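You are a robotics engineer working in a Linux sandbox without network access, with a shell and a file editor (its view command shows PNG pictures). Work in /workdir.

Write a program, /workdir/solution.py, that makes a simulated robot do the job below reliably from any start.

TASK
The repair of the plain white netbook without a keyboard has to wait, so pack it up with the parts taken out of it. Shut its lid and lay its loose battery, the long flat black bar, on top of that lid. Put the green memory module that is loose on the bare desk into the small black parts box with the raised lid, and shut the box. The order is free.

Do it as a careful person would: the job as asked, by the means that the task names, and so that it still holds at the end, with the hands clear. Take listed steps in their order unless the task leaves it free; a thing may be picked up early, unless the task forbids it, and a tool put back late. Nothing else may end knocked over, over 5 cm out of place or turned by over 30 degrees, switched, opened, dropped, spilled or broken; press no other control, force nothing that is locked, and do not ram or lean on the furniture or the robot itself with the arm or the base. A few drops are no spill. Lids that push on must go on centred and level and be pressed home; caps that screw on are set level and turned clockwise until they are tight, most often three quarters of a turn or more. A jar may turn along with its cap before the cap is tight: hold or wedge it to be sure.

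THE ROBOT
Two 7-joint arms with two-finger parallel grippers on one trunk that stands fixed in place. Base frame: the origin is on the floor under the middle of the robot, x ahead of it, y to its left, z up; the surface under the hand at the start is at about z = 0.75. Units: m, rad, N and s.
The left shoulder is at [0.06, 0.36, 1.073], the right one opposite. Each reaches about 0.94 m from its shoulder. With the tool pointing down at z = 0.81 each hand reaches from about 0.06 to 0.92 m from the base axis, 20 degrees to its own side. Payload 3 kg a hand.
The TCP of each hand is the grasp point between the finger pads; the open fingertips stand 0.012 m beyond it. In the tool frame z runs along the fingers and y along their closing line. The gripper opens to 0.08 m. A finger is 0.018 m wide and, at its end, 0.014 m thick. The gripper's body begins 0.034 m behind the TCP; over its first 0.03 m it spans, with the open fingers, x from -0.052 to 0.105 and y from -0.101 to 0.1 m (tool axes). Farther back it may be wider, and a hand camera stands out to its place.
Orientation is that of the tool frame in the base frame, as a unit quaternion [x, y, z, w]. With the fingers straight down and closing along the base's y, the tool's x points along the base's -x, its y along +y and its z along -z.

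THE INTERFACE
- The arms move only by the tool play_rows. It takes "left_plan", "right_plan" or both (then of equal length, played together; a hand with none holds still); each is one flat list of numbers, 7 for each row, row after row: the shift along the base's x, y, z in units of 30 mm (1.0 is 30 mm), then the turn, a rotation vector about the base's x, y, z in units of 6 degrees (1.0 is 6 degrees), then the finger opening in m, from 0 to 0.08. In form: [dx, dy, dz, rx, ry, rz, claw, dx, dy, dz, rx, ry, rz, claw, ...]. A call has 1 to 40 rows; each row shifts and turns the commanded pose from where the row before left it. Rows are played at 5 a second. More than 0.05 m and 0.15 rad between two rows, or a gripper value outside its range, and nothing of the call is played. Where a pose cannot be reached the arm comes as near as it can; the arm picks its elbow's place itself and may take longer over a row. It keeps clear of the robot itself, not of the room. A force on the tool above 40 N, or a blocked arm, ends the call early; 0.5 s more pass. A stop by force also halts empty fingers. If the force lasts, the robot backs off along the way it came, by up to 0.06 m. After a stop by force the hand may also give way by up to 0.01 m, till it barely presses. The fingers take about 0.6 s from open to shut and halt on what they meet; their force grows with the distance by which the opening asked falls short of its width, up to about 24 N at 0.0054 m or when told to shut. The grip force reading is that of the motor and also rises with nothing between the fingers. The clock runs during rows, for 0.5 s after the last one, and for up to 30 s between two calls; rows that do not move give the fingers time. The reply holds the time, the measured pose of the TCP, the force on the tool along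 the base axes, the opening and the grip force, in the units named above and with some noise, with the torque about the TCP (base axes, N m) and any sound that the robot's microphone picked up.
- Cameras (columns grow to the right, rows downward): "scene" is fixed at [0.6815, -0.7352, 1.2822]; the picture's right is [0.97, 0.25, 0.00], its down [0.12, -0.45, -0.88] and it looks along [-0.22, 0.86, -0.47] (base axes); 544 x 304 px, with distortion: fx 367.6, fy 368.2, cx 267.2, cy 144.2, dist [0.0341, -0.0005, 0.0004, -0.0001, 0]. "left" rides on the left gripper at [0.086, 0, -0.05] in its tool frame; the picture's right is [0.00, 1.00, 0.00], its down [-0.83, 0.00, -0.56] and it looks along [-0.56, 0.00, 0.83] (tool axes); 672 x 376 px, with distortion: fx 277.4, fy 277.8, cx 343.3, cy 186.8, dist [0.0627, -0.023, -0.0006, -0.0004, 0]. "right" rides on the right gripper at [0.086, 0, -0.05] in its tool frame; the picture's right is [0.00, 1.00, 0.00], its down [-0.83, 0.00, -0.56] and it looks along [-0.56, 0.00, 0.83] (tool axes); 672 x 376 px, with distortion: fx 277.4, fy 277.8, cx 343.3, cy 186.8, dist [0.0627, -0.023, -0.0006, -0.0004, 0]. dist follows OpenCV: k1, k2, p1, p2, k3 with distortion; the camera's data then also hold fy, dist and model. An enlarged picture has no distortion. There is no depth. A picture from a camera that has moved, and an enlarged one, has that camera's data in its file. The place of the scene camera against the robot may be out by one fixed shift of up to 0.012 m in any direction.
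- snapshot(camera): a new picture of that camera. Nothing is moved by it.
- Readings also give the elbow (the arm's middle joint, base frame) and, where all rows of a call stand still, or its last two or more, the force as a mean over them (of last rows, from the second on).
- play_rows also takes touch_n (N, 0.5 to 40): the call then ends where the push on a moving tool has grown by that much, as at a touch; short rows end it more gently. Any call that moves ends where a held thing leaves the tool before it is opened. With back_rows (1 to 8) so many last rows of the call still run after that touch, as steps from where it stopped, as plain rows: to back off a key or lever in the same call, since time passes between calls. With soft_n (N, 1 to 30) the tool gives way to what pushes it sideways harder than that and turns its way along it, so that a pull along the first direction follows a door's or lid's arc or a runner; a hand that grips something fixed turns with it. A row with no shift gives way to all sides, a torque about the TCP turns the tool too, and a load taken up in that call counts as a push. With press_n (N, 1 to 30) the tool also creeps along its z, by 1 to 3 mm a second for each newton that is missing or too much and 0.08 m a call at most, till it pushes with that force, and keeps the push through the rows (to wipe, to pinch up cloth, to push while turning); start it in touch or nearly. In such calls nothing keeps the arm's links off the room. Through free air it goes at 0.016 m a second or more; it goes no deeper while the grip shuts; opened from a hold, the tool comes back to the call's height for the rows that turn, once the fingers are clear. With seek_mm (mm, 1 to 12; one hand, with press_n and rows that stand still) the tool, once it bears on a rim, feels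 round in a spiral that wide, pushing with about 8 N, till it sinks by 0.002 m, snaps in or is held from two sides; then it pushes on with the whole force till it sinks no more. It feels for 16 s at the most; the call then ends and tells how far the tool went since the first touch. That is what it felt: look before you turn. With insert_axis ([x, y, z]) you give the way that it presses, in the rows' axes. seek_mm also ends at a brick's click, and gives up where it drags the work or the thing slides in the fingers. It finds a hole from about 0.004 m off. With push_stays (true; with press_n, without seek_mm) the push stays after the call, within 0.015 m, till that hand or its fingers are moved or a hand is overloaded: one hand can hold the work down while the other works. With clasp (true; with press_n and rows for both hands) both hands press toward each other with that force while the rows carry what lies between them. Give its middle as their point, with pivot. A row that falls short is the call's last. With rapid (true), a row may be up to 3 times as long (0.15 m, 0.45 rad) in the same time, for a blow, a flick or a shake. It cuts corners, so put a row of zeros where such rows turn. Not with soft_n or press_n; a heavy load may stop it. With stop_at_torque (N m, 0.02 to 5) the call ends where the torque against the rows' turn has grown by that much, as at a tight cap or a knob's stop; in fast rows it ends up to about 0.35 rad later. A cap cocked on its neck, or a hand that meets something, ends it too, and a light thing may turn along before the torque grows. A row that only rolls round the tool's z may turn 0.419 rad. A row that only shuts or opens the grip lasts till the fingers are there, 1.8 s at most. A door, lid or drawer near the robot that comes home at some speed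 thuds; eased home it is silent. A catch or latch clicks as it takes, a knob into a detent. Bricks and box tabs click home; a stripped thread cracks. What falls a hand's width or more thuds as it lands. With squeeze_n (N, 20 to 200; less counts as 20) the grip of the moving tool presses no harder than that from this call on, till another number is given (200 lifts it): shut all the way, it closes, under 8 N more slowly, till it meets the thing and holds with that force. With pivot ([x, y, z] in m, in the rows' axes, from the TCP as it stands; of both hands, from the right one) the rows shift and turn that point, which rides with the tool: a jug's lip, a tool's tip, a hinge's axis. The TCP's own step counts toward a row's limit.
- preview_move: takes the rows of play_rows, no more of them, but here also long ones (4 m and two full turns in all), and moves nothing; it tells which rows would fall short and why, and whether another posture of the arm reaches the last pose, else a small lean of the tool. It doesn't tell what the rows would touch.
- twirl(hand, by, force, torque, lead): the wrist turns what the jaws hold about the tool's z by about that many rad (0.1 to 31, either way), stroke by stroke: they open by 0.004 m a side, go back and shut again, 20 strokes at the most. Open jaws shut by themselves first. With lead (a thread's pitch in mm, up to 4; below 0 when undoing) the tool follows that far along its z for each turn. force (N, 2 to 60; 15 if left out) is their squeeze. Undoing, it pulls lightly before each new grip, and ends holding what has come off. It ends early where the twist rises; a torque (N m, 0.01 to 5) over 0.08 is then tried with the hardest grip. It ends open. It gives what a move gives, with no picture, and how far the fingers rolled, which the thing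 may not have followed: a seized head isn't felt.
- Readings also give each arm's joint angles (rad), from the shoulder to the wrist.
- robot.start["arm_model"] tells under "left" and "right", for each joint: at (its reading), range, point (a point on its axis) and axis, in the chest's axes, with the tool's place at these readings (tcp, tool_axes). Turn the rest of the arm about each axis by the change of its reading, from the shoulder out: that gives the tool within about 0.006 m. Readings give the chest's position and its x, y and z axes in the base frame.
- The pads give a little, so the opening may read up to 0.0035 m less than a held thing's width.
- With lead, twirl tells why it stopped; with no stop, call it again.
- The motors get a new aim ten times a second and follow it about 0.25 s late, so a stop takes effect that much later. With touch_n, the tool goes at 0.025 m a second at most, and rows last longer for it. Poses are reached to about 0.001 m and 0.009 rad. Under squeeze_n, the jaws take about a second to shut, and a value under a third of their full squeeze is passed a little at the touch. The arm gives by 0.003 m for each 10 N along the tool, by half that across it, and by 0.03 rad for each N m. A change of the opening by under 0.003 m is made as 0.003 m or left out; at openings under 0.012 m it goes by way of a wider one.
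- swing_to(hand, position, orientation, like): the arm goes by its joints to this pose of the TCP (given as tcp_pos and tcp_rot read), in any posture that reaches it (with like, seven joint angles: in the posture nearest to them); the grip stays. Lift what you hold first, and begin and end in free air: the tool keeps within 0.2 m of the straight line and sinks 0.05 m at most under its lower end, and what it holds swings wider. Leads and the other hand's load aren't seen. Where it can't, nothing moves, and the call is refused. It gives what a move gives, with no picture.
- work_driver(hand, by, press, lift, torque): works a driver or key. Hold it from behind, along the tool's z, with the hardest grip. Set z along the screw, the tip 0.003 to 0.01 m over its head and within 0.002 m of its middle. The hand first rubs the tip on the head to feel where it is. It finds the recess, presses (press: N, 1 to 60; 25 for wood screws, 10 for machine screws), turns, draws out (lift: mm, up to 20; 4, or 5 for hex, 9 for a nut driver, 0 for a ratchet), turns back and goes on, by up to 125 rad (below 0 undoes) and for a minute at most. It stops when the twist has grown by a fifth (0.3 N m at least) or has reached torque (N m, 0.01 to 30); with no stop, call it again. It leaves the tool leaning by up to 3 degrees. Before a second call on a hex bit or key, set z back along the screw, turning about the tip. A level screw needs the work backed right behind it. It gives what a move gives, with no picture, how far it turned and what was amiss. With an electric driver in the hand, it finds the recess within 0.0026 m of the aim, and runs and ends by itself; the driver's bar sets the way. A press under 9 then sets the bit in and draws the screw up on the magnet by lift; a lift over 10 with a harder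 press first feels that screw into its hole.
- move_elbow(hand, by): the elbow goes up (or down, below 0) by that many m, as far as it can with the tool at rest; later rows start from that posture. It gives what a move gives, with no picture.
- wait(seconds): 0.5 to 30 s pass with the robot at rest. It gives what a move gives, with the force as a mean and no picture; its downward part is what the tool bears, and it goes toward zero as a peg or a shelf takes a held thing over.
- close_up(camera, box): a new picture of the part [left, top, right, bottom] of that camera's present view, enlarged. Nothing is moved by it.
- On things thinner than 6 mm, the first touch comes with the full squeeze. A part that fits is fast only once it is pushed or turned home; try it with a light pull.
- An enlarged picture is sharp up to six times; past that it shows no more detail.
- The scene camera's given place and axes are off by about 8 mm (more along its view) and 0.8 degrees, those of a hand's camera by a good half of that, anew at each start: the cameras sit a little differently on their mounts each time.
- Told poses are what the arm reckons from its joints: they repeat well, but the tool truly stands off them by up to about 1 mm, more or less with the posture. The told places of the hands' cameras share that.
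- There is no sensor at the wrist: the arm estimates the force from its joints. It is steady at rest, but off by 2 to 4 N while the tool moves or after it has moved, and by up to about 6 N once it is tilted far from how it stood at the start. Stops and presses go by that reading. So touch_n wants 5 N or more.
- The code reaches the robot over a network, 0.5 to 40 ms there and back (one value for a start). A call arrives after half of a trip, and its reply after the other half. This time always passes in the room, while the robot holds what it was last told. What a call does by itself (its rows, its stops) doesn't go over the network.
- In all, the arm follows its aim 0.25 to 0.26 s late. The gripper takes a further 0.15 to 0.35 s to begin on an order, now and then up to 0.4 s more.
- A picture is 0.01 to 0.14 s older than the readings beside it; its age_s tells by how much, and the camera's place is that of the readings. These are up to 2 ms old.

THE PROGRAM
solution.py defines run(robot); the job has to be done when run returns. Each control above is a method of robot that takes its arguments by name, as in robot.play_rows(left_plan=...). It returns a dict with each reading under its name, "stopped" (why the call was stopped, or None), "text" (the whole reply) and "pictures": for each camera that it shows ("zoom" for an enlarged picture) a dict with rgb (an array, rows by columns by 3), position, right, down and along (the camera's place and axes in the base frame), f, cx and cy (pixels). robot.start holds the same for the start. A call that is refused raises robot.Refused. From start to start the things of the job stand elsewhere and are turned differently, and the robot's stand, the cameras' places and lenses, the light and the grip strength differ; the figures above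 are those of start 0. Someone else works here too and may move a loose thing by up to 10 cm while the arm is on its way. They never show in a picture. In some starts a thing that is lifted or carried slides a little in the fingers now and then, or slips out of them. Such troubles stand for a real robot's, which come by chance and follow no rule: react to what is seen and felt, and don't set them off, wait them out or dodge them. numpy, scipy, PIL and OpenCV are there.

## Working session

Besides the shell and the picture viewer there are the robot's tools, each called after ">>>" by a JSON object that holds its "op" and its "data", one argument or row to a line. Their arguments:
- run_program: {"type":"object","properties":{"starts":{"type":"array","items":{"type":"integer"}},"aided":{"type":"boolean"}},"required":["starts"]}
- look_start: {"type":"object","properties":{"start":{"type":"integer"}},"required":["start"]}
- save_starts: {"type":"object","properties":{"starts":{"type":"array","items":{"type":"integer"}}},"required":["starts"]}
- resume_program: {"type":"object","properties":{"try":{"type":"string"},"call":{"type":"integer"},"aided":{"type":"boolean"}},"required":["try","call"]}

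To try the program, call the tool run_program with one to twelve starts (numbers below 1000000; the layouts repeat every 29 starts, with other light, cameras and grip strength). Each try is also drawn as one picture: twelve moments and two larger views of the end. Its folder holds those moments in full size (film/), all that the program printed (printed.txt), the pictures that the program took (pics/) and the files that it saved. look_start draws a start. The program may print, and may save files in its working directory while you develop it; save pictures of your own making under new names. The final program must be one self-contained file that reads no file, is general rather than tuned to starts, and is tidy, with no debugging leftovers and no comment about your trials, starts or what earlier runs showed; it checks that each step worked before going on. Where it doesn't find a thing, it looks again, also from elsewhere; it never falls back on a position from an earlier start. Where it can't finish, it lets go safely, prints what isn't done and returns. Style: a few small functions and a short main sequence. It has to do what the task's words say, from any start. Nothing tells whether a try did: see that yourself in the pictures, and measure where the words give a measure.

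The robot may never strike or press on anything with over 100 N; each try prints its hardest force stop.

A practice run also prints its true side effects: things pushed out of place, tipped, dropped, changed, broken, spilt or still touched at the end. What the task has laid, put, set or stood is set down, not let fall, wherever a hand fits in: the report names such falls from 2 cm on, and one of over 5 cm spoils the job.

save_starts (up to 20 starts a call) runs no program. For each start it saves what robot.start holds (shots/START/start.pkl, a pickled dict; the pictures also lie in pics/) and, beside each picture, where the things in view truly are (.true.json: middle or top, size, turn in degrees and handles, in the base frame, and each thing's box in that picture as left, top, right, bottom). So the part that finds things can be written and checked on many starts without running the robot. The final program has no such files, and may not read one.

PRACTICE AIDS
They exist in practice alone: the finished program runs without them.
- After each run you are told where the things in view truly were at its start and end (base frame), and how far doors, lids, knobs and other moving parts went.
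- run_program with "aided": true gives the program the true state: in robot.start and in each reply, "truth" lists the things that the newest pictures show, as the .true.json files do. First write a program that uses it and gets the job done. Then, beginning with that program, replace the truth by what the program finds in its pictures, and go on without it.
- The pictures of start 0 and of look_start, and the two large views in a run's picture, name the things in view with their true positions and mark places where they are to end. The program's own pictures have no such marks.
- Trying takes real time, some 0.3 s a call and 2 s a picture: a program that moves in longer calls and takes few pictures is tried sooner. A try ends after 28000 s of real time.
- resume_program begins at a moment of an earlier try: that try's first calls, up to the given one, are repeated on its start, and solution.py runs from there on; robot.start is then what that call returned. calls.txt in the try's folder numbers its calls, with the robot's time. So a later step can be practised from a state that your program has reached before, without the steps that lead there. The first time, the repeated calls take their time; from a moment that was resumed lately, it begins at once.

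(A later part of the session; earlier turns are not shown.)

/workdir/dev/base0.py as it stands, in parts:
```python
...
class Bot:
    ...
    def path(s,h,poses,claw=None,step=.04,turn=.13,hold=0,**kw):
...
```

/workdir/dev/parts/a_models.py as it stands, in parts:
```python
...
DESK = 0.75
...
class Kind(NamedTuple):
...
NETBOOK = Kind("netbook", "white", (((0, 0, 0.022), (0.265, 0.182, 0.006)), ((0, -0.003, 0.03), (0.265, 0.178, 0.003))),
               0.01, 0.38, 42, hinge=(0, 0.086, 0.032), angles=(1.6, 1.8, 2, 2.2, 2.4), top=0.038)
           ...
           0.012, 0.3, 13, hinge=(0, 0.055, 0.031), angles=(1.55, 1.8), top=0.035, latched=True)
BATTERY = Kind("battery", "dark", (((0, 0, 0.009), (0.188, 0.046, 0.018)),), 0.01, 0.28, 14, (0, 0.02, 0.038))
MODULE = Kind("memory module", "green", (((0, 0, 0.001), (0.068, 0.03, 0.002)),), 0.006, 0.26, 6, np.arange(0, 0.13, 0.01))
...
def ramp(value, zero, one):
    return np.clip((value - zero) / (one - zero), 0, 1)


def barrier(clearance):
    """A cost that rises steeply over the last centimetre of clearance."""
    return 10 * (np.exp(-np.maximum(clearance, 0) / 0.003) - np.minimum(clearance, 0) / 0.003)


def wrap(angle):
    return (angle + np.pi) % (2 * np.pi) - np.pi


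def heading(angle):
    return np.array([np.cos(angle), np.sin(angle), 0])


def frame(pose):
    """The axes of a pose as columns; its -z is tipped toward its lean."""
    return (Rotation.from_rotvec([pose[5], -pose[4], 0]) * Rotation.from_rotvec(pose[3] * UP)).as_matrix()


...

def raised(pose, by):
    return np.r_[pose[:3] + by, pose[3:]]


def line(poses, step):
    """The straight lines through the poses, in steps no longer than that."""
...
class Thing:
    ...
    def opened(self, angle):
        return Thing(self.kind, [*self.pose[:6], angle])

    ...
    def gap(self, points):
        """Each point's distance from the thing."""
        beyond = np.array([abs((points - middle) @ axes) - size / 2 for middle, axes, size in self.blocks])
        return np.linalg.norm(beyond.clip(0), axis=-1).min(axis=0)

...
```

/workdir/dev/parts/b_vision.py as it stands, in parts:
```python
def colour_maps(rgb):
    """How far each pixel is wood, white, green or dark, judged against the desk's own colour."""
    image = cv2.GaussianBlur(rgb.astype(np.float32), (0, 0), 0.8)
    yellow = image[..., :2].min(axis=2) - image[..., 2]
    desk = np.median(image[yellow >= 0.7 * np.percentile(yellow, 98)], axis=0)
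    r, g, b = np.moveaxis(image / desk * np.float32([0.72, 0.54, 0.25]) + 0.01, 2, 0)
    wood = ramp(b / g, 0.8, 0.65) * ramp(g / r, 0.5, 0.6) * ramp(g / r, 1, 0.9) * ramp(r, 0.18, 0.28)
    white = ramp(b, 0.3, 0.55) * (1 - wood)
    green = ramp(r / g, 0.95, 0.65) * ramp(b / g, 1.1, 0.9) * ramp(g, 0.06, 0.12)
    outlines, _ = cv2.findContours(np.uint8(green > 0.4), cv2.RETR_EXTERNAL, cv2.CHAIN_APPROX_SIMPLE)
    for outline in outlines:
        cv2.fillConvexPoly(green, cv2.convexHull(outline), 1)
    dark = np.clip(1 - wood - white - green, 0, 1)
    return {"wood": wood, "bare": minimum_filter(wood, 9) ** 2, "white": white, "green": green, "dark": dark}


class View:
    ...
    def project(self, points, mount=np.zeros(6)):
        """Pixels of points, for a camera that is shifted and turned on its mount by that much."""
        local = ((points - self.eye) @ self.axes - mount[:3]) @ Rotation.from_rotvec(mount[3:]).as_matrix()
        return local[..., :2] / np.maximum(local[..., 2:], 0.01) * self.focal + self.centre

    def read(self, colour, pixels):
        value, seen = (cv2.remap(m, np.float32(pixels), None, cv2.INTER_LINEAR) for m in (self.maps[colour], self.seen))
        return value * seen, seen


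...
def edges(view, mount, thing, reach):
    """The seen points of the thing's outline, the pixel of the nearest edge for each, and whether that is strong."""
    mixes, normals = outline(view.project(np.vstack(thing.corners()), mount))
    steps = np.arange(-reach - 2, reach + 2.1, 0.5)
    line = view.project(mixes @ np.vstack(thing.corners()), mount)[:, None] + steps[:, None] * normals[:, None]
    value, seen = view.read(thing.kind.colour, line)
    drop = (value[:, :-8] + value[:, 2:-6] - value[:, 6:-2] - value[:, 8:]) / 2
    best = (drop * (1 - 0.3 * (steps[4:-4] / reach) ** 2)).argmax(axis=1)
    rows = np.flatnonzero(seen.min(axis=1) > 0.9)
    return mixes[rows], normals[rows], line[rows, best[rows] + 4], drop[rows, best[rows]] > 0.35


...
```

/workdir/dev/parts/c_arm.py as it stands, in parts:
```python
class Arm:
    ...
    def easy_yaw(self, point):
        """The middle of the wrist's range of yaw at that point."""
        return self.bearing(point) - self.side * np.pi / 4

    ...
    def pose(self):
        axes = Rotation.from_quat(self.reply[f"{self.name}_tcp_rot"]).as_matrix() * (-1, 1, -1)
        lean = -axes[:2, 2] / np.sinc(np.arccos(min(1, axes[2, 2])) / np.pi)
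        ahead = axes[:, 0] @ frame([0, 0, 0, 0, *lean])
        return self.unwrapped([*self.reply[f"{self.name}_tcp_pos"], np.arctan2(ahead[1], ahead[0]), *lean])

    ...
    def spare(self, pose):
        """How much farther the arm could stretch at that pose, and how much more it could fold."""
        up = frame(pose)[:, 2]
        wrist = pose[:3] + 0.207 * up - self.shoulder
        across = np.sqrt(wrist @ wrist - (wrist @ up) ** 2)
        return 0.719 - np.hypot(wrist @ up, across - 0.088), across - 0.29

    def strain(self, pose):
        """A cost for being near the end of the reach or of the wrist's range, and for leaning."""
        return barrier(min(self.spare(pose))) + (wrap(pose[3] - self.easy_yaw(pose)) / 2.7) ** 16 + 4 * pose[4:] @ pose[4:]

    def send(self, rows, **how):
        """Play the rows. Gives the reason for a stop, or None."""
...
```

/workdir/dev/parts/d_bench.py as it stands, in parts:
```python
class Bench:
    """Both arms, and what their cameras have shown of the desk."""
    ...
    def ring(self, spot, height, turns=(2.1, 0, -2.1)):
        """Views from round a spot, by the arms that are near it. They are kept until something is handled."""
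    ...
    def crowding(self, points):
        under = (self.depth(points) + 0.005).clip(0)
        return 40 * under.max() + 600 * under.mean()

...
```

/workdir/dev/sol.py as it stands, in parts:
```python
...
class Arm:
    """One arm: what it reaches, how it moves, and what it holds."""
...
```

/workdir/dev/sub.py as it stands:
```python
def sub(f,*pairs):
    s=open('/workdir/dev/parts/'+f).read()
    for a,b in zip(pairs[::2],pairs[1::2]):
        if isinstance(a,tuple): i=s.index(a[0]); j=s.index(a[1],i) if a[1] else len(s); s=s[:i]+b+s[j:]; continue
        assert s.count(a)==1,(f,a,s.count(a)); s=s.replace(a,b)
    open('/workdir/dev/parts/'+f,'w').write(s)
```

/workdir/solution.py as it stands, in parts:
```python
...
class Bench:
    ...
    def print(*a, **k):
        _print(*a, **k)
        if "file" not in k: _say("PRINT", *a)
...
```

```bash
cd /workdir/dev; cat > probe.py <<'EOF'


def run(robot):
    arm = Arm(robot, "right") if "arm_model" in robot.start else None
    print({k: v for k, v in robot.start.items() if k.startswith("right") and k != "pictures"})
    steps = np.linspace(robot.start["right_opening"], 0, 14)[1:]
    r = robot.play_rows(right_plan=np.ravel([[0] * 6 + [s] for s in [*steps, 0, 0, 0]]).tolist())
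    print(r["text"])
EOF
cp /workdir/solution.py /tmp/solution_debug.py; cat sol.py probe.py > ../solution.py
```

```text
(no output)
```

>>> {"op": "resume_program", "data": {
  "try": "029_start625",
  "call": 98
}}

```text
start 625: the program ran to its end; ended at 316 s after 1 calls; force stops 1, the hardest at 40 N; side effects: none; picture: runs/030_start625/film.png
truly, at the start (base frame, m): plain netbook lid middle [0.448, 0.272, 0.843], turned to 134.3 degrees (shut 0.0, open 115.0); netbook battery middle [0.55, -0.225, 0.759], turned 0.0 degrees; plain netbook middle [0.32, 0.202, 0.761], turned -61.0 degrees; memory module middle [0.34, -0.15, 0.752], turned -90.0 degrees; parts box middle [0.782, 0.006, 0.765], turned -2.0 degrees; parts box lid middle [0.785, 0.077, 0.834], turned to 105.0 degrees (shut 0.0, open 105.0); power supply switch middle [0.721, -0.396, 0.837], turned to -12.0 degrees (shut -12.0, open 12.0); bench power supply middle [0.755, -0.362, 0.792], turned -91.0 degrees; disc lid middle [0.689, 0.232, 0.865], turned to -0.0 degrees (shut 0.0, open 80.0); tuning dial middle [0.678, 0.142, 0.869], turned to 60.0 degrees (shut 0.0, open 240.0); volume dial middle [0.678, 0.322, 0.869], turned to 60.0 degrees (shut 0.0, open 240.0); voltage dial middle [0.723, -0.471, 0.842], turned to 0.0 degrees (shut 0.0, open 240.0); cross bit middle [0.58, -0.265, 0.758], turned -90.0 degrees; precision screwdriver middle [0.58, -0.334, 0.761], turned -90.0 degrees; wire loop middle [0.688, -0.158, 0.752], turned -90.0 degrees; mode switch middle [0.705, 0.329, 0.866], slid to 0.0 (shut 0.0, open 0.018)
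truly, at the end (base frame, m): plain netbook lid middle [0.318, 0.2, 0.783], turned to -0.0 degrees (shut 0.0, open 115.0); netbook battery middle [0.317, 0.199, 0.797], turned -41.0 degrees; plain netbook middle [0.318, 0.2, 0.761], turned -61.0 degrees; memory module middle [0.34, -0.15, 0.752], turned -90.0 degrees; parts box middle [0.782, 0.006, 0.765], turned -2.0 degrees; parts box lid middle [0.785, 0.077, 0.834], turned to 105.0 degrees (shut 0.0, open 105.0); screw tin middle [0.393, -0.285, 0.764], turned -90.0 degrees; stickered netbook top cover middle [0.493, -0.033, 0.765], turned -80.0 degrees; stickered netbook middle [0.505, -0.031, 0.762], turned -80.0 degrees; stickered netbook lid middle [0.498, -0.032, 0.782], turned to -0.0 degrees (shut 0.0, open 115.0); plain netbook power button middle [0.426, 0.138, 0.779], slid to -0.0 (shut 0.0, open 0.001); precision screwdriver middle [0.58, -0.335, 0.761], turned -90.0 degrees; plain netbook top cover middle [0.313, 0.198, 0.765], turned -61.0 degrees; wire loop middle [0.688, -0.158, 0.752], turned -90.0 degrees; volume dial middle [0.678, 0.322, 0.869], turned to 60.0 degrees (shut 0.0, open 240.0); mode switch middle [0.705, 0.329, 0.866], slid to 0.0 (shut 0.0, open 0.018)
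truly, parts that move: plain netbook lid turns from 0 (shut) to 115 (open) degrees: 134.3 at the start, -0 to 134.3 on the way, -0 at the end; parts box lid turns from 0 (shut) to 105 (open) degrees: 105 at the start, 105 to 105 on the way, 105 at the end; power supply switch turns from -12 (shut) to 12 (open) degrees: -12 at the start, -12 to -12 on the way, -12 at the end; disc lid turns from 0 (shut) to 80 (open) degrees: -0 at the start, -0 to -0 on the way, -0 at the end; tuning dial turns from 0 (shut) to 240 (open) degrees: 60 at the start, 60 to 60 on the way, 60 at the end; volume dial turns from 0 (shut) to 240 (open) degrees: 60 at the start, 60 to 60 on the way, 60 at the end; voltage dial turns from 0 (shut) to 240 (open) degrees: 0 at the start, 0 to 0 on the way, 0 at the end; mode switch slides from 0 (shut) to 18 (open) mm: 0 at the start, 0 to 0 on the way, 0 at the end
{'right_tcp_pos': [0.341, -0.1482, 0.7625], 'right_tcp_rot': [0.711, -0.703, -0.001, -0.002], 'right_force': [-0.4, 0.7, 0.6], 'right_torque': [-0.25, -0.03, 0.08], 'right_opening': 0.0541, 'right_gripper_force': 0.0, 'right_joint angles': [0.127, 0.342, 0.298, 2.742, -0.946, 0.119, -0.23], 'right_elbow': [0.236, -0.3129, 1.3441], "right joints allow a turn about the tool's z of": [3.84, -3.665]}
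t: 316.2
left_tcp_pos: [0.3804, 0.5203, 1.1002]
left_tcp_rot: [-0.002, 1.0, -0.001, -0.002]
left_force: [1.0, 1.3, -0.7]
left_mean force: [0.62, -0.61, -0.44]
left_torque: [-0.07, 0.08, -0.18]
left_opening: 0.0799
left_gripper_force: 0.1
left_joint angles: [-0.119, -0.648, -0.302, 2.578, -0.194, 1.199, -0.286]
left_elbow: [-0.0701, 0.3689, 1.373]
right_tcp_pos: [0.3405, -0.1482, 0.7624]
right_tcp_rot: [0.713, -0.701, 0.001, -0.001]
right_force: [-0.8, 0.9, 2.3]
right_mean force: [-0.89, 0.09, 2.68]
right_torque: [-0.1, 0.23, 0.0]
right_opening: 0.053
right_gripper_force: 0.9
right_joint angles: [0.131, 0.34, 0.298, 2.742, -0.949, 0.122, -0.229]
right_elbow: [0.235, -0.3122, 1.344]
right joints allow a turn about the tool's z of: [3.84, -3.665]
chest position: [0.0003, -0.0, 1.0729]
chest axes: [[1.0, 0.0, -0.0002], [0.0, 1.0, 0.0], [0.0002, 0.0, 1.0]]
stops so far: 1, the hardest at 40 N
stopped in row 1 (right hand): the force on the tool passed its limit at 40 N (the readings are from after the stop); the commanded pose is now the measured one
```

```bash
cd /workdir/dev; cat sub.py; tail -5 ../solution.py; awk 'length>120 {print FILENAME": "FNR": "length": "$0}' parts/[a-e]_*.py
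```

```text
def sub(f,*pairs):
    s=open('/workdir/dev/parts/'+f).read()
    for a,b in zip(pairs[::2],pairs[1::2]):
        if isinstance(a,tuple): i=s.index(a[0]); j=s.index(a[1],i) if a[1] else len(s); s=s[:i]+b+s[j:]; continue
        assert s.count(a)==1,(f,a,s.count(a)); s=s.replace(a,b)
    open('/workdir/dev/parts/'+f,'w').write(s)
    arm = Arm(robot, "right") if "arm_model" in robot.start else None
    print({k: v for k, v in robot.start.items() if k.startswith("right") and k != "pictures"})
    steps = np.linspace(robot.start["right_opening"], 0, 14)[1:]
    r = robot.play_rows(right_plan=np.ravel([[0] * 6 + [s] for s in [*steps, 0, 0, 0]]).tolist())
    print(r["text"])
parts/a_models.py: 48: 123: MODULE = Kind("memory module", "green", (((0, 0, 0.001), (0.068, 0.03, 0.002)),), 0.006, 0.26, 6, np.arange(0, 0.13, 0.01))
parts/a_models.py: 94: 126:     return np.stack(np.meshgrid(*[np.linspace(-s / 2, s / 2, int(s / step + 1.9)) for s in size]), -1).reshape(-1, 3) + middle
parts/b_vision.py: 116: 130:     spread = np.array([0.05, 0.05, 0.02 if kind.heights[-1] else 0.002, 0.5, 0.015, 0.015, 0.3] + 2 * ([0.003] * 3 + [0.005] * 3))
parts/c_arm.py: 40: 123:         return barrier(min(self.spare(pose))) + (wrap(pose[3] - self.easy_yaw(pose)) / 2.7) ** 16 + 4 * pose[4:] @ pose[4:]
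parts/c_arm.py: 57: 121:         return self.send([[*(b - a)[:3] / 0.03, *Rotation.from_matrix(frame(b) @ frame(a).T).as_rotvec(degrees=True) / 6,
parts/c_arm.py: 67: 121:         """Go down to the goal, or somewhat beyond it, until something bears the hand. Gives how far above it that is."""
parts/d_bench.py: 5: 122:     GRID = np.stack(np.meshgrid(np.arange(0.1, 1.15, CELL), np.arange(-0.6, 0.6, CELL), DESK, indexing="ij"), -1)[:, :, 0]
parts/d_bench.py: 29: 122:             self.free[index] += view.read("bare", pixels)[0] + 0.6 * (level > NETBOOK.top) * view.read("white", pixels)[0]
parts/d_bench.py: 41: 124:                 self.overview = [view for side in (0.16, -0.16) for view in self.ring(np.array([ahead, side]), 0.45, turns)]
parts/d_bench.py: 94: 130:         return arm.strain(pose) + self.crowding(hand) + barrier(thing.gap(hand)).sum() + 8 * ramp(np.array(apart), 0.015, 0).sum()
parts/d_bench.py: 110: 126:         vias = [raised(goal, away * heading(angle)) for away in (0.07, 0.12, 0.18) for angle in np.radians(range(0, 360, 15))]
parts/e_steps.py: 67: 133:         spot = [*thing.at[:2], max(thing.at[2], DESK)] - offset * heading(yaw) + (left - right) / 2 * heading(yaw + skew + np.pi / 2)
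```

```bash
cd /workdir/dev; cp -r parts parts_bak_030; python3 - <<'EOF'
from sub import sub
import re
sub('a_models.py',
 '''MODULE = Kind("memory module", "green", (((0, 0, 0.001), (0.068, 0.03, 0.002)),), 0.006, 0.26, 6, np.arange(0, 0.13, 0.01))''',
 '''MODULE = Kind("memory module", "green", (((0, 0, 0.001), (0.068, 0.03, 0.002)),),
              0.006, 0.26, 6, heights=np.arange(0, 0.13, 0.01))''',
 '''BATTERY = Kind("battery", "dark", (((0, 0, 0.009), (0.188, 0.046, 0.018)),), 0.01, 0.28, 14, (0, 0.02, 0.038))''',
 '''BATTERY = Kind("battery", "dark", (((0, 0, 0.009), (0.188, 0.046, 0.018)),), 0.01, 0.28, 14, heights=(0, 0.02, 0.038))''',
 '''    return np.stack(np.meshgrid(*[np.linspace(-s / 2, s / 2, int(s / step + 1.9)) for s in size]), -1).reshape(-1, 3) + middle''',
 '''    ticks = [np.linspace(-side / 2, side / 2, int(side / step + 1.9)) for side in size]
    return np.stack(np.meshgrid(*ticks), -1).reshape(-1, 3) + middle''')
sub('b_vision.py',
 '''    outlines, _ = cv2.findContours(np.uint8(green > 0.4), cv2.RETR_EXTERNAL, cv2.CHAIN_APPROX_SIMPLE)
    for outline in outlines:
        cv2.fillConvexPoly(green, cv2.convexHull(outline), 1)''',
 '''    patches, _ = cv2.findContours(np.uint8(green > 0.4), cv2.RETR_EXTERNAL, cv2.CHAIN_APPROX_SIMPLE)
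    for patch in patches:
        cv2.fillConvexPoly(green, cv2.convexHull(patch), 1)''',
 '''    line = view.project(mixes''', '''    across = view.project(mixes''',
 '''view.read(thing.kind.colour, line)''', '''view.read(thing.kind.colour, across)''',
 '''normals[rows], line[rows,''', '''normals[rows], across[rows,''',
 '''    spread = np.array([0.05, 0.05, 0.02 if kind.heights[-1] else 0.002, 0.5, 0.015, 0.015, 0.3] + 2 * ([0.003] * 3 + [0.005] * 3))''',
 '''    mount = [0.003] * 3 + [0.005] * 3
    spread = np.array([0.05, 0.05, 0.02 if kind.heights[-1] else 0.002, 0.5, 0.015, 0.015, 0.3, *mount, *mount])''')
sub('c_arm.py',
 '''        return barrier(min(self.spare(pose))) + (wrap(pose[3] - self.easy_yaw(pose)) / 2.7) ** 16 + 4 * pose[4:] @ pose[4:]''',
 '''        twist = wrap(pose[3] - self.easy_yaw(pose))
        return barrier(min(self.spare(pose))) + (twist / 2.7) ** 16 + 4 * pose[4:] @ pose[4:]''',
 '''        return self.send([[*(b - a)[:3] / 0.03, *Rotation.from_matrix(frame(b) @ frame(a).T).as_rotvec(degrees=True) / 6,
                           self.opening] for a, b in zip(path, path[1:] + path[-1:])], **how)''',
 '''        rows = [[*(b - a)[:3] / 0.03, *Rotation.from_matrix(frame(b) @ frame(a).T).as_rotvec(degrees=True) / 6,
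                 self.opening] for a, b in zip(path, path[1:] + path[-1:])]
        return self.send(rows, **how)''',
 '''"""Go down to the goal, or somewhat beyond it, until something bears the hand. Gives how far above it that is."""''',
 '''"""Go down until something bears the hand. Gives how far above the goal that is."""''')
sub('d_bench.py',
 '''    GRID = np.stack(np.meshgrid(np.arange(0.1, 1.15, CELL), np.arange(-0.6, 0.6, CELL), DESK, indexing="ij"), -1)[:, :, 0]''',
 '''    TICKS = np.arange(0.1, 1.15, CELL), np.arange(-0.6, 0.6, CELL)
    GRID = np.stack(np.meshgrid(*TICKS, DESK, indexing="ij"), -1)[:, :, 0]''',
 '''            self.free[index] += view.read("bare", pixels)[0] + 0.6 * (level > NETBOOK.top) * view.read("white", pixels)[0]''',
 '''            bare, white = view.read("bare", pixels)[0], view.read("white", pixels)[0]
            self.free[index] += bare + 0.6 * (level > NETBOOK.top) * white''',
 '''                self.overview = [view for side in (0.16, -0.16) for view in self.ring(np.array([ahead, side]), 0.45, turns)]''',
 '''                self.overview = [view for y in (0.16, -0.16) for view in self.ring(np.array([ahead, y]), 0.45, turns)]''',
 '''        return arm.strain(pose) + self.crowding(hand) + barrier(thing.gap(hand)).sum() + 8 * ramp(np.array(apart), 0.015, 0).sum()''',
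 '''        repeated = ramp(np.array(apart), 0.015, 0).sum()
        return arm.strain(pose) + self.crowding(hand) + barrier(thing.gap(hand)).sum() + 8 * repeated''',
 '''        vias = [raised(goal, away * heading(angle)) for away in (0.07, 0.12, 0.18) for angle in np.radians(range(0, 360, 15))]''',
 '''        angles = np.radians(range(0, 360, 15))
        vias = [raised(goal, away * heading(angle)) for away in (0.07, 0.12, 0.18) for angle in angles]''')
sub('e_steps.py',
 '''        spot = [*thing.at[:2], max(thing.at[2], DESK)] - offset * heading(yaw) + (left - right) / 2 * heading(yaw + skew + np.pi / 2)''',
 '''        spot = [*thing.at[:2], max(thing.at[2], DESK)] - offset * heading(yaw)
        spot += (left - right) / 2 * heading(yaw + skew + np.pi / 2)''')
for f in ('a_models.py','b_vision.py','c_arm.py','d_bench.py'):
    s=open('parts/'+f).read().strip('\n')+'\n\n\n'; open('parts/'+f,'w').write(s)
s=open('parts/e_steps.py').read().strip('\n')+'\n'; open('parts/e_steps.py','w').write(s)
EOF
sed -i 's/raised(/shifted(/g; s/def raised/def shifted/' parts/[a-e]_*.py
./build.sh clean; awk 'length>120 {print FNR": "length}' ../solution.py; python3 - <<'EOF'
import re
s=open('/workdir/solution.py').read()
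print('triple blanks',len(re.findall(r'\n\n\n\n',s)), 'open(' in s.replace('opened(',''), 'pickle' in s, 'truth' in s)
import sys; sys.path.insert(0,'/workdir'); import solution; print(solution.Bench.GRID.shape)
EOF
grep -n "raised" ../solution.py; rm -rf /workdir/__pycache__
```

```text
695 ../sol.py
triple blanks 0 False False False
(210, 240, 3)
```

>>> {"op": "run_program", "data": {
  "starts": [638,641,644,646,648,651,652,653,655,658,661,665],
  "aided": false
}}

```text
start 638: the program ran to its end; ended at 498 s after 160 calls; force stops 0; side effects: none; picture: runs/031_start638/film.png
truly, at the start (base frame, m): plain netbook lid middle [0.448, 0.272, 0.843], turned to 134.3 degrees (shut 0.0, open 115.0); netbook battery middle [0.55, -0.225, 0.759], turned 0.0 degrees; plain netbook middle [0.32, 0.202, 0.761], turned -61.0 degrees; memory module middle [0.34, -0.15, 0.752], turned -90.0 degrees; parts box middle [0.734, -0.015, 0.765], turned 65.0 degrees; parts box lid middle [0.674, 0.013, 0.835], turned to 100.0 degrees (shut 0.0, open 105.0); volume dial middle [0.678, 0.322, 0.869], turned to 60.0 degrees (shut 0.0, open 240.0); disc lid middle [0.689, 0.232, 0.865], turned to -0.0 degrees (shut 0.0, open 80.0); tuning dial middle [0.678, 0.142, 0.869], turned to 60.0 degrees (shut 0.0, open 240.0); mode switch middle [0.705, 0.329, 0.866], slid to 0.0 (shut 0.0, open 0.018); plain netbook power button middle [0.428, 0.139, 0.776], slid to -0.0 (shut 0.0, open 0.001); play button middle [0.706, 0.144, 0.863], slid to -0.0 (shut 0.0, open 0.002); plain netbook top cover middle [0.315, 0.199, 0.765], turned -61.0 degrees; cd radio middle [0.682, 0.232, 0.806], turned -90.0 degrees; stickered netbook lid middle [0.498, -0.032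, 0.782], turned to -0.0 degrees (shut 0.0, open 115.0); carrying handle middle [0.754, 0.232, 0.85], turned to -0.0 degrees (shut 0.0, open 90.0)
truly, at the end (base frame, m): plain netbook lid middle [0.318, 0.2, 0.783], turned to -0.0 degrees (shut 0.0, open 115.0); netbook battery middle [0.314, 0.2, 0.797], turned -42.0 degrees; plain netbook middle [0.318, 0.2, 0.761], turned -62.0 degrees; memory module middle [0.733, -0.015, 0.759], turned -25.0 degrees; parts box middle [0.735, -0.014, 0.765], turned 65.0 degrees; parts box lid middle [0.735, -0.015, 0.783], turned to -0.0 degrees (shut 0.0, open 105.0); toothbrush middle [0.392, -0.533, 0.756], turned 21.0 degrees; dusting brush middle [0.368, -0.481, 0.756], turned 23.0 degrees; long flat screwdriver middle [0.434, -0.566, 0.763], turned 30.0 degrees; touchpad connector strip middle [0.374, 0.434, 0.75], turned -38.0 degrees; charging plug middle [0.586, -0.46, 0.756], turned 8.0 degrees; screw tin middle [0.393, -0.286, 0.764], turned -90.0 degrees; volume dial middle [0.678, 0.322, 0.869], turned to 60.0 degrees (shut 0.0, open 240.0); precision screwdriver middle [0.58, -0.338, 0.761], turned -90.0 degrees; voltage dial middle [0.723, -0.472, 0.842], turned to 0.0 degrees (shut 0.0, open 240.0); spare netbook keyboard middle [0.335, -0.78, 0.752], turned -86.0 degrees
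truly, parts that move: plain netbook lid turns from 0 (shut) to 115 (open) degrees: 134.3 at the start, -0 to 134.3 on the way, -0 at the end; parts box lid turns from 0 (shut) to 105 (open) degrees: 100 at the start, -0 to 100 on the way, -0 at the end; volume dial turns from 0 (shut) to 240 (open) degrees: 60 at the start, 60 to 60 on the way, 60 at the end; disc lid turns from 0 (shut) to 80 (open) degrees: -0 at the start, -0 to -0 on the way, -0 at the end; tuning dial turns from 0 (shut) to 240 (open) degrees: 60 at the start, 60 to 60 on the way, 60 at the end; mode switch slides from 0 (shut) to 18 (open) mm: 0 at the start, 0 to 0 on the way, 0 at the end; plain netbook power button slides from 0 (shut) to 1 (open) mm: -0 at the start, -0 to -0 on the way, -0 at the end; play button slides from 0 (shut) to 2 (open) mm: -0 at the start, -0 to -0 on the way, -0 at the end
Setback: the left hand lost what it held

start 641: the program ran to its end; ended at 423 s after 135 calls; force stops 0; side effects: none; picture: runs/031_start641/film.png
truly, at the start (base frame, m): plain netbook lid middle [0.448, 0.272, 0.843], turned to 134.3 degrees (shut 0.0, open 115.0); netbook battery middle [0.55, -0.225, 0.759], turned 0.0 degrees; plain netbook middle [0.32, 0.202, 0.761], turned -61.0 degrees; memory module middle [0.34, -0.15, 0.752], turned -90.0 degrees; parts box middle [0.749, -0.025, 0.765], turned 51.0 degrees; parts box lid middle [0.697, 0.016, 0.835], turned to 100.0 degrees (shut 0.0, open 105.0); disc lid middle [0.689, 0.232, 0.865], turned to -0.0 degrees (shut 0.0, open 80.0); volume dial middle [0.678, 0.322, 0.869], turned to 60.0 degrees (shut 0.0, open 240.0); tuning dial middle [0.678, 0.142, 0.869], turned to 60.0 degrees (shut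 0.0, open 240.0); stickered netbook lid middle [0.498, -0.032, 0.782], turned to -0.0 degrees (shut 0.0, open 115.0); stickered netbook top cover middle [0.493, -0.033, 0.765], turned -80.0 degrees; mode switch middle [0.705, 0.329, 0.866], slid to 0.0 (shut 0.0, open 0.018); play button middle [0.706, 0.144, 0.863], slid to -0.0 (shut 0.0, open 0.002); stickered netbook middle [0.505, -0.031, 0.762], turned -80.0 degrees; cross bit middle [0.58, -0.265, 0.758], turned -90.0 degrees; screw tin middle [0.393, -0.286, 0.764], turned -90.0 degrees
truly, at the end (base frame, m): plain netbook lid middle [0.318, 0.201, 0.783], turned to -0.0 degrees (shut 0.0, open 115.0); plain netbook middle [0.319, 0.201, 0.761], turned -61.0 degrees; memory module middle [0.75, -0.023, 0.759], turned -39.0 degrees; parts box middle [0.751, -0.024, 0.765], turned 52.0 degrees; parts box lid middle [0.751, -0.024, 0.783], turned to -0.0 degrees (shut 0.0, open 105.0); toothbrush middle [0.392, -0.533, 0.756], turned 21.0 degrees; dusting brush middle [0.368, -0.481, 0.756], turned 23.0 degrees; long flat screwdriver middle [0.434, -0.566, 0.763], turned 30.0 degrees; charging plug middle [0.586, -0.46, 0.756], turned 8.0 degrees; screw tin middle [0.393, -0.286, 0.764], turned -90.0 degrees; volume dial middle [0.678, 0.322, 0.869], turned to 60.0 degrees (shut 0.0, open 240.0); precision screwdriver middle [0.58, -0.336, 0.761], turned -90.0 degrees; spare netbook keyboard middle [0.335, -0.78, 0.752], turned -86.0 degrees; mode switch middle [0.705, 0.329, 0.866], slid to 0.0 (shut 0.0, open 0.018); power supply switch middle [0.721, -0.397, 0.837], turned to -12.0 degrees (shut -12.0, open 12.0)
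truly, parts that move: plain netbook lid turns from 0 (shut) to 115 (open) degrees: 134.3 at the start, -0 to 134.3 on the way, -0 at the end; parts box lid turns from 0 (shut) to 105 (open) degrees: 100 at the start, -0 to 100 on the way, -0 at the end; disc lid turns from 0 (shut) to 80 (open) degrees: -0 at the start, -0 to -0 on the way, -0 at the end; volume dial turns from 0 (shut) to 240 (open) degrees: 60 at the start, 60 to 60 on the way, 60 at the end; tuning dial turns from 0 (shut) to 240 (open) degrees: 60 at the start, 60 to 60 on the way, 60 at the end; stickered netbook lid turns from 0 (shut) to 115 (open) degrees: -0 at the start, -0 to -0 on the way, -0 at the end; mode switch slides from 0 (shut) to 18 (open) mm: 0 at the start, 0 to 0 on the way, 0 at the end; play button slides from 0 (shut) to 2 (open) mm: -0 at the start, -0 to -0 on the way, -0 at the end

start 644: the program ran to its end; ended at 427 s after 135 calls; force stops 1, the hardest at 40 N; side effects: none; picture: runs/031_start644/film.png
truly, at the start (base frame, m): plain netbook lid middle [0.448, 0.272, 0.843], turned to 134.3 degrees (shut 0.0, open 115.0); netbook battery middle [0.55, -0.225, 0.759], turned 0.0 degrees; plain netbook middle [0.32, 0.202, 0.761], turned -61.0 degrees; memory module middle [0.34, -0.15, 0.752], turned -90.0 degrees; parts box middle [0.783, -0.054, 0.765], turned 92.0 degrees; parts box lid middle [0.717, -0.056, 0.835], turned to 100.0 degrees (shut 0.0, open 105.0); volume dial middle [0.678, 0.322, 0.869], turned to 60.0 degrees (shut 0.0, open 240.0); disc lid middle [0.689, 0.232, 0.865], turned to -0.0 degrees (shut 0.0, open 80.0); mode switch middle [0.705, 0.329, 0.866], slid to 0.0 (shut 0.0, open 0.018); tuning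 dial middle [0.678, 0.142, 0.869], turned to 60.0 degrees (shut 0.0, open 240.0); play button middle [0.706, 0.144, 0.863], slid to -0.0 (shut 0.0, open 0.002); carrying handle middle [0.754, 0.232, 0.85], turned to -0.0 degrees (shut 0.0, open 90.0); cd radio middle [0.682, 0.232, 0.806], turned -90.0 degrees; stickered netbook lid middle [0.498, -0.032, 0.782], turned to -0.0 degrees (shut 0.0, open 115.0); stickered netbook top cover middle [0.493, -0.033, 0.765], turned -80.0 degrees; stickered netbook middle [0.505, -0.031, 0.762], turned -80.0 degrees
truly, at the end (base frame, m): plain netbook lid middle [0.318, 0.2, 0.783], turned to -0.0 degrees (shut 0.0, open 115.0); netbook battery middle [0.317, 0.199, 0.797], turned -41.0 degrees; plain netbook middle [0.319, 0.2, 0.761], turned -62.0 degrees; memory module middle [0.782, -0.054, 0.759], turned 1.0 degrees; parts box middle [0.784, -0.055, 0.765], turned 91.0 degrees; parts box lid middle [0.784, -0.055, 0.783], turned to -0.0 degrees (shut 0.0, open 105.0); toothbrush middle [0.392, -0.533, 0.756], turned 21.0 degrees; dusting brush middle [0.368, -0.481, 0.756], turned 23.0 degrees; long flat screwdriver middle [0.434, -0.566, 0.763], turned 30.0 degrees; charging plug middle [0.586, -0.46, 0.756], turned 8.0 degrees; screw tin middle [0.393, -0.286, 0.764], turned -90.0 degrees; volume dial middle [0.678, 0.322, 0.869], turned to 60.0 degrees (shut 0.0, open 240.0); precision screwdriver middle [0.58, -0.334, 0.761], turned -90.0 degrees; voltage dial middle [0.723, -0.472, 0.842], turned to 0.0 degrees (shut 0.0, open 240.0); spare netbook keyboard middle [0.335, -0.78, 0.752], turned -86.0 degrees; power supply switch middle [0.721, -0.397, 0.837], turned to -12.0 degrees (shut -12.0, open 12.0)
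truly, parts that move: plain netbook lid turns from 0 (shut) to 115 (open) degrees: 134.3 at the start, -0 to 134.3 on the way, -0 at the end; parts box lid turns from 0 (shut) to 105 (open) degrees: 100 at the start, -0 to 100.1 on the way, -0 at the end; volume dial turns from 0 (shut) to 240 (open) degrees: 60 at the start, 60 to 60 on the way, 60 at the end; disc lid turns from 0 (shut) to 80 (open) degrees: -0 at the start, -0 to -0 on the way, -0 at the end; mode switch slides from 0 (shut) to 18 (open) mm: 0 at the start, 0 to 0 on the way, 0 at the end; tuning dial turns from 0 (shut) to 240 (open) degrees: 60 at the start, 60 to 60 on the way, 60 at the end; play button slides from 0 (shut) to 2 (open) mm: -0 at the start, -0 to -0 on the way, -0 at the end; carrying handle turns from 0 (shut) to 90 (open) degrees: -0 at the start, -0 to -0 on the way, -0 at the end

start 646: the program ran to its end; ended at 427 s after 135 calls; force stops 0; side effects: none; picture: runs/031_start646/film.png
truly, at the start (base frame, m): plain netbook lid middle [0.498, 0.272, 0.843], turned to 134.3 degrees (shut 0.0, open 115.0); netbook battery middle [0.6, -0.225, 0.759], turned 0.0 degrees; plain netbook middle [0.37, 0.202, 0.761], turned -61.0 degrees; memory module middle [0.39, -0.15, 0.752], turned -90.0 degrees; parts box middle [0.848, -0.02, 0.767], turned 45.0 degrees; parts box lid middle [0.801, 0.029, 0.835], turned to 99.0 degrees (shut 0.0, open 105.0); stickered netbook lid middle [0.548, -0.032, 0.782], turned to -0.0 degrees (shut 0.0, open 115.0); stickered netbook top cover middle [0.543, -0.033, 0.765], turned -80.0 degrees; volume dial middle [0.728, 0.322, 0.869], turned to 60.0 degrees (shut 0.0, open 240.0); screw tin middle [0.443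, -0.285, 0.764], turned -90.0 degrees; stickered netbook middle [0.555, -0.031, 0.762], turned -80.0 degrees; plain netbook power button middle [0.478, 0.14, 0.776], slid to -0.0 (shut 0.0, open 0.001); plain netbook top cover middle [0.365, 0.199, 0.765], turned -61.0 degrees; cross bit middle [0.63, -0.265, 0.758], turned -90.0 degrees; disc lid middle [0.739, 0.232, 0.865], turned to -0.0 degrees (shut 0.0, open 80.0); rubber pad middle [0.455, -0.314, 0.753], turned -5.0 degrees
truly, at the end (base frame, m): plain netbook lid middle [0.368, 0.201, 0.783], turned to -0.0 degrees (shut 0.0, open 115.0); netbook battery middle [0.368, 0.201, 0.797], turned 98.0 degrees; plain netbook middle [0.368, 0.2, 0.761], turned -62.0 degrees; memory module middle [0.852, -0.022, 0.76], turned -22.0 degrees; parts box middle [0.844, -0.025, 0.766], turned 48.0 degrees; parts box lid middle [0.844, -0.026, 0.784], turned to -0.0 degrees (shut 0.0, open 105.0); toothbrush middle [0.442, -0.533, 0.756], turned 21.0 degrees; dusting brush middle [0.418, -0.481, 0.756], turned 23.0 degrees; long flat screwdriver middle [0.484, -0.566, 0.763], turned 30.0 degrees; screw tin middle [0.443, -0.285, 0.764], turned -90.0 degrees; charging plug middle [0.636, -0.46, 0.756], turned 8.0 degrees; spare netbook keyboard middle [0.385, -0.78, 0.752], turned -86.0 degrees
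truly, parts that move: plain netbook lid turns from 0 (shut) to 115 (open) degrees: 134.3 at the start, -0 to 134.3 on the way, -0 at the end; parts box lid turns from 0 (shut) to 105 (open) degrees: 99 at the start, -0 to 99 on the way, -0 at the end; stickered netbook lid turns from 0 (shut) to 115 (open) degrees: -0 at the start, -0 to -0 on the way, -0 at the end; volume dial turns from 0 (shut) to 240 (open) degrees: 60 at the start, 60 to 60 on the way, 60 at the end; plain netbook power button slides from 0 (shut) to 1 (open) mm: -0 at the start, -0 to -0 on the way, -0 at the end; disc lid turns from 0 (shut) to 80 (open) degrees: -0 at the start, -0 to -0 on the way, -0 at the end; tuning dial turns from 0 (shut) to 240 (open) degrees: 60 at the start, 60 to 60 on the way, 60 at the end; mode switch slides from 0 (shut) to 18 (open) mm: 0 at the start, 0 to 0 on the way, 0 at the end

start 648: the program ran to its end; ended at 431 s after 135 calls; force stops 0; side effects: none; picture: runs/031_start648/film.png
truly, at the start (base frame, m): plain netbook lid middle [0.448, 0.272, 0.843], turned to 134.3 degrees (shut 0.0, open 115.0); netbook battery middle [0.55, -0.225, 0.759], turned 0.0 degrees; plain netbook middle [0.32, 0.202, 0.761], turned -61.0 degrees; memory module middle [0.34, -0.15, 0.752], turned -90.0 degrees; parts box middle [0.817, -0.021, 0.767], turned -127.0 degrees; parts box lid middle [0.868, -0.061, 0.838], turned to 100.0 degrees (shut 0.0, open 105.0); tuning dial middle [0.678, 0.142, 0.869], turned to 60.0 degrees (shut 0.0, open 240.0); disc lid middle [0.689, 0.232, 0.865], turned to -0.0 degrees (shut 0.0, open 80.0); volume dial middle [0.678, 0.322, 0.869], turned to 60.0 degrees (shut 0.0, open 240.0); play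 button middle [0.706, 0.144, 0.863], slid to -0.0 (shut 0.0, open 0.002); plain netbook power button middle [0.428, 0.139, 0.776], slid to -0.0 (shut 0.0, open 0.001); mode switch middle [0.705, 0.329, 0.866], slid to 0.0 (shut 0.0, open 0.018); cross bit middle [0.58, -0.265, 0.758], turned -90.0 degrees; stickered netbook lid middle [0.498, -0.032, 0.782], turned to -0.0 degrees (shut 0.0, open 115.0); plain netbook top cover middle [0.315, 0.199, 0.765], turned -61.0 degrees; cd radio middle [0.682, 0.232, 0.806], turned -90.0 degrees
truly, at the end (base frame, m): plain netbook lid middle [0.318, 0.2, 0.783], turned to -0.0 degrees (shut 0.0, open 115.0); netbook battery middle [0.318, 0.198, 0.797], turned -41.0 degrees; plain netbook middle [0.318, 0.2, 0.761], turned -61.0 degrees; memory module middle [0.817, -0.02, 0.76], turned -36.0 degrees; parts box middle [0.814, -0.022, 0.767], turned -127.0 degrees; parts box lid middle [0.813, -0.022, 0.784], turned to -0.0 degrees (shut 0.0, open 105.0); toothbrush middle [0.392, -0.533, 0.756], turned 21.0 degrees; dusting brush middle [0.368, -0.481, 0.756], turned 23.0 degrees; long flat screwdriver middle [0.434, -0.566, 0.763], turned 30.0 degrees; charging plug middle [0.586, -0.46, 0.756], turned 8.0 degrees; screw tin middle [0.393, -0.286, 0.764], turned -90.0 degrees; volume dial middle [0.678, 0.322, 0.869], turned to 60.0 degrees (shut 0.0, open 240.0); precision screwdriver middle [0.58, -0.334, 0.761], turned -90.0 degrees; voltage dial middle [0.723, -0.472, 0.842], turned to 0.0 degrees (shut 0.0, open 240.0); spare netbook keyboard middle [0.335, -0.78, 0.752], turned -86.0 degrees; power supply switch middle [0.721, -0.397, 0.837], turned to -12.0 degrees (shut -12.0, open 12.0)
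truly, parts that move: plain netbook lid turns from 0 (shut) to 115 (open) degrees: 134.3 at the start, -0 to 134.3 on the way, -0 at the end; parts box lid turns from 0 (shut) to 105 (open) degrees: 100 at the start, -0 to 101.8 on the way, -0 at the end; tuning dial turns from 0 (shut) to 240 (open) degrees: 60 at the start, 60 to 60 on the way, 60 at the end; disc lid turns from 0 (shut) to 80 (open) degrees: -0 at the start, -0 to -0 on the way, -0 at the end; volume dial turns from 0 (shut) to 240 (open) degrees: 60 at the start, 60 to 60 on the way, 60 at the end; play button slides from 0 (shut) to 2 (open) mm: -0 at the start, -0 to -0 on the way, -0 at the end; plain netbook power button slides from 0 (shut) to 1 (open) mm: -0 at the start, -0 to -0 on the way, -0 at the end; mode switch slides from 0 (shut) to 18 (open) mm: 0 at the start, 0 to 0 on the way, 0 at the end

start 651: the program ran to its end; ended at 428 s after 135 calls; force stops 0; side effects: none; picture: runs/031_start651/film.png
truly, at the start (base frame, m): plain netbook lid middle [0.448, 0.272, 0.843], turned to 134.3 degrees (shut 0.0, open 115.0); netbook battery middle [0.55, -0.225, 0.759], turned 0.0 degrees; plain netbook middle [0.32, 0.202, 0.761], turned -61.0 degrees; memory module middle [0.34, -0.15, 0.752], turned -90.0 degrees; parts box middle [0.81, -0.024, 0.768], turned 60.0 degrees; parts box lid middle [0.748, 0.012, 0.833], turned to 100.8 degrees (shut 0.0, open 105.0); volume dial middle [0.678, 0.322, 0.869], turned to 60.0 degrees (shut 0.0, open 240.0); mode switch middle [0.705, 0.329, 0.866], slid to 0.0 (shut 0.0, open 0.018); disc lid middle [0.689, 0.232, 0.865], turned to -0.0 degrees (shut 0.0, open 80.0); tuning dial middle [0.678, 0.142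, 0.869], turned to 60.0 degrees (shut 0.0, open 240.0); cd radio middle [0.682, 0.232, 0.806], turned -90.0 degrees; carrying handle middle [0.754, 0.232, 0.85], turned to -0.0 degrees (shut 0.0, open 90.0); play button middle [0.706, 0.144, 0.863], slid to -0.0 (shut 0.0, open 0.002); power supply switch middle [0.721, -0.396, 0.837], turned to -12.0 degrees (shut -12.0, open 12.0); plain netbook top cover middle [0.315, 0.199, 0.765], turned -61.0 degrees; voltage dial middle [0.723, -0.471, 0.842], turned to 0.0 degrees (shut 0.0, open 240.0)
truly, at the end (base frame, m): plain netbook lid middle [0.318, 0.2, 0.783], turned to -0.0 degrees (shut 0.0, open 115.0); netbook battery middle [0.316, 0.199, 0.797], turned -41.0 degrees; plain netbook middle [0.318, 0.2, 0.761], turned -62.0 degrees; memory module middle [0.814, -0.01, 0.763], turned -28.0 degrees; parts box middle [0.809, -0.021, 0.768], turned 58.0 degrees; parts box lid middle [0.808, -0.021, 0.786], turned to -0.0 degrees (shut 0.0, open 105.0); toothbrush middle [0.392, -0.533, 0.756], turned 21.0 degrees; dusting brush middle [0.368, -0.481, 0.756], turned 23.0 degrees; long flat screwdriver middle [0.434, -0.566, 0.763], turned 30.0 degrees; charging plug middle [0.586, -0.46, 0.756], turned 8.0 degrees; screw tin middle [0.393, -0.285, 0.764], turned -90.0 degrees; volume dial middle [0.678, 0.322, 0.869], turned to 60.0 degrees (shut 0.0, open 240.0); precision screwdriver middle [0.58, -0.334, 0.761], turned -90.0 degrees; spare netbook keyboard middle [0.335, -0.78, 0.752], turned -86.0 degrees; mode switch middle [0.705, 0.329, 0.866], slid to 0.0 (shut 0.0, open 0.018); power supply switch middle [0.721, -0.396, 0.837], turned to -12.0 degrees (shut -12.0, open 12.0)
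truly, parts that move: plain netbook lid turns from 0 (shut) to 115 (open) degrees: 134.3 at the start, -0 to 134.3 on the way, -0 at the end; parts box lid turns from 0 (shut) to 105 (open) degrees: 100.8 at the start, -0 to 101.8 on the way, -0 at the end; volume dial turns from 0 (shut) to 240 (open) degrees: 60 at the start, 60 to 60 on the way, 60 at the end; mode switch slides from 0 (shut) to 18 (open) mm: 0 at the start, 0 to 0 on the way, 0 at the end; disc lid turns from 0 (shut) to 80 (open) degrees: -0 at the start, -0 to -0 on the way, -0 at the end; tuning dial turns from 0 (shut) to 240 (open) degrees: 60 at the start, 60 to 60 on the way, 60 at the end; carrying handle turns from 0 (shut) to 90 (open) degrees: -0 at the start, -0 to -0 on the way, -0 at the end; play button slides from 0 (shut) to 2 (open) mm: -0 at the start, -0 to -0 on the way, -0 at the end

start 652: the program ran to its end; ended at 428 s after 135 calls; force stops 0; side effects: none; picture: runs/031_start652/film.png
truly, at the start (base frame, m): plain netbook lid middle [0.448, 0.272, 0.843], turned to 134.3 degrees (shut 0.0, open 115.0); netbook battery middle [0.55, -0.225, 0.759], turned 0.0 degrees; plain netbook middle [0.32, 0.202, 0.761], turned -61.0 degrees; memory module middle [0.34, -0.15, 0.752], turned -90.0 degrees; parts box middle [0.799, -0.022, 0.765], turned 97.0 degrees; parts box lid middle [0.74, -0.029, 0.836], turned to 92.9 degrees (shut 0.0, open 105.0); disc lid middle [0.689, 0.232, 0.865], turned to -0.0 degrees (shut 0.0, open 80.0); volume dial middle [0.678, 0.322, 0.869], turned to 60.0 degrees (shut 0.0, open 240.0); tuning dial middle [0.678, 0.142, 0.869], turned to 60.0 degrees (shut 0.0, open 240.0); stickered netbook lid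 middle [0.498, -0.032, 0.782], turned to -0.0 degrees (shut 0.0, open 115.0); stickered netbook top cover middle [0.493, -0.033, 0.765], turned -80.0 degrees; mode switch middle [0.705, 0.329, 0.866], slid to 0.0 (shut 0.0, open 0.018); play button middle [0.706, 0.144, 0.863], slid to -0.0 (shut 0.0, open 0.002); stickered netbook middle [0.505, -0.031, 0.762], turned -80.0 degrees; cross bit middle [0.58, -0.265, 0.758], turned -90.0 degrees; screw tin middle [0.393, -0.286, 0.764], turned -90.0 degrees
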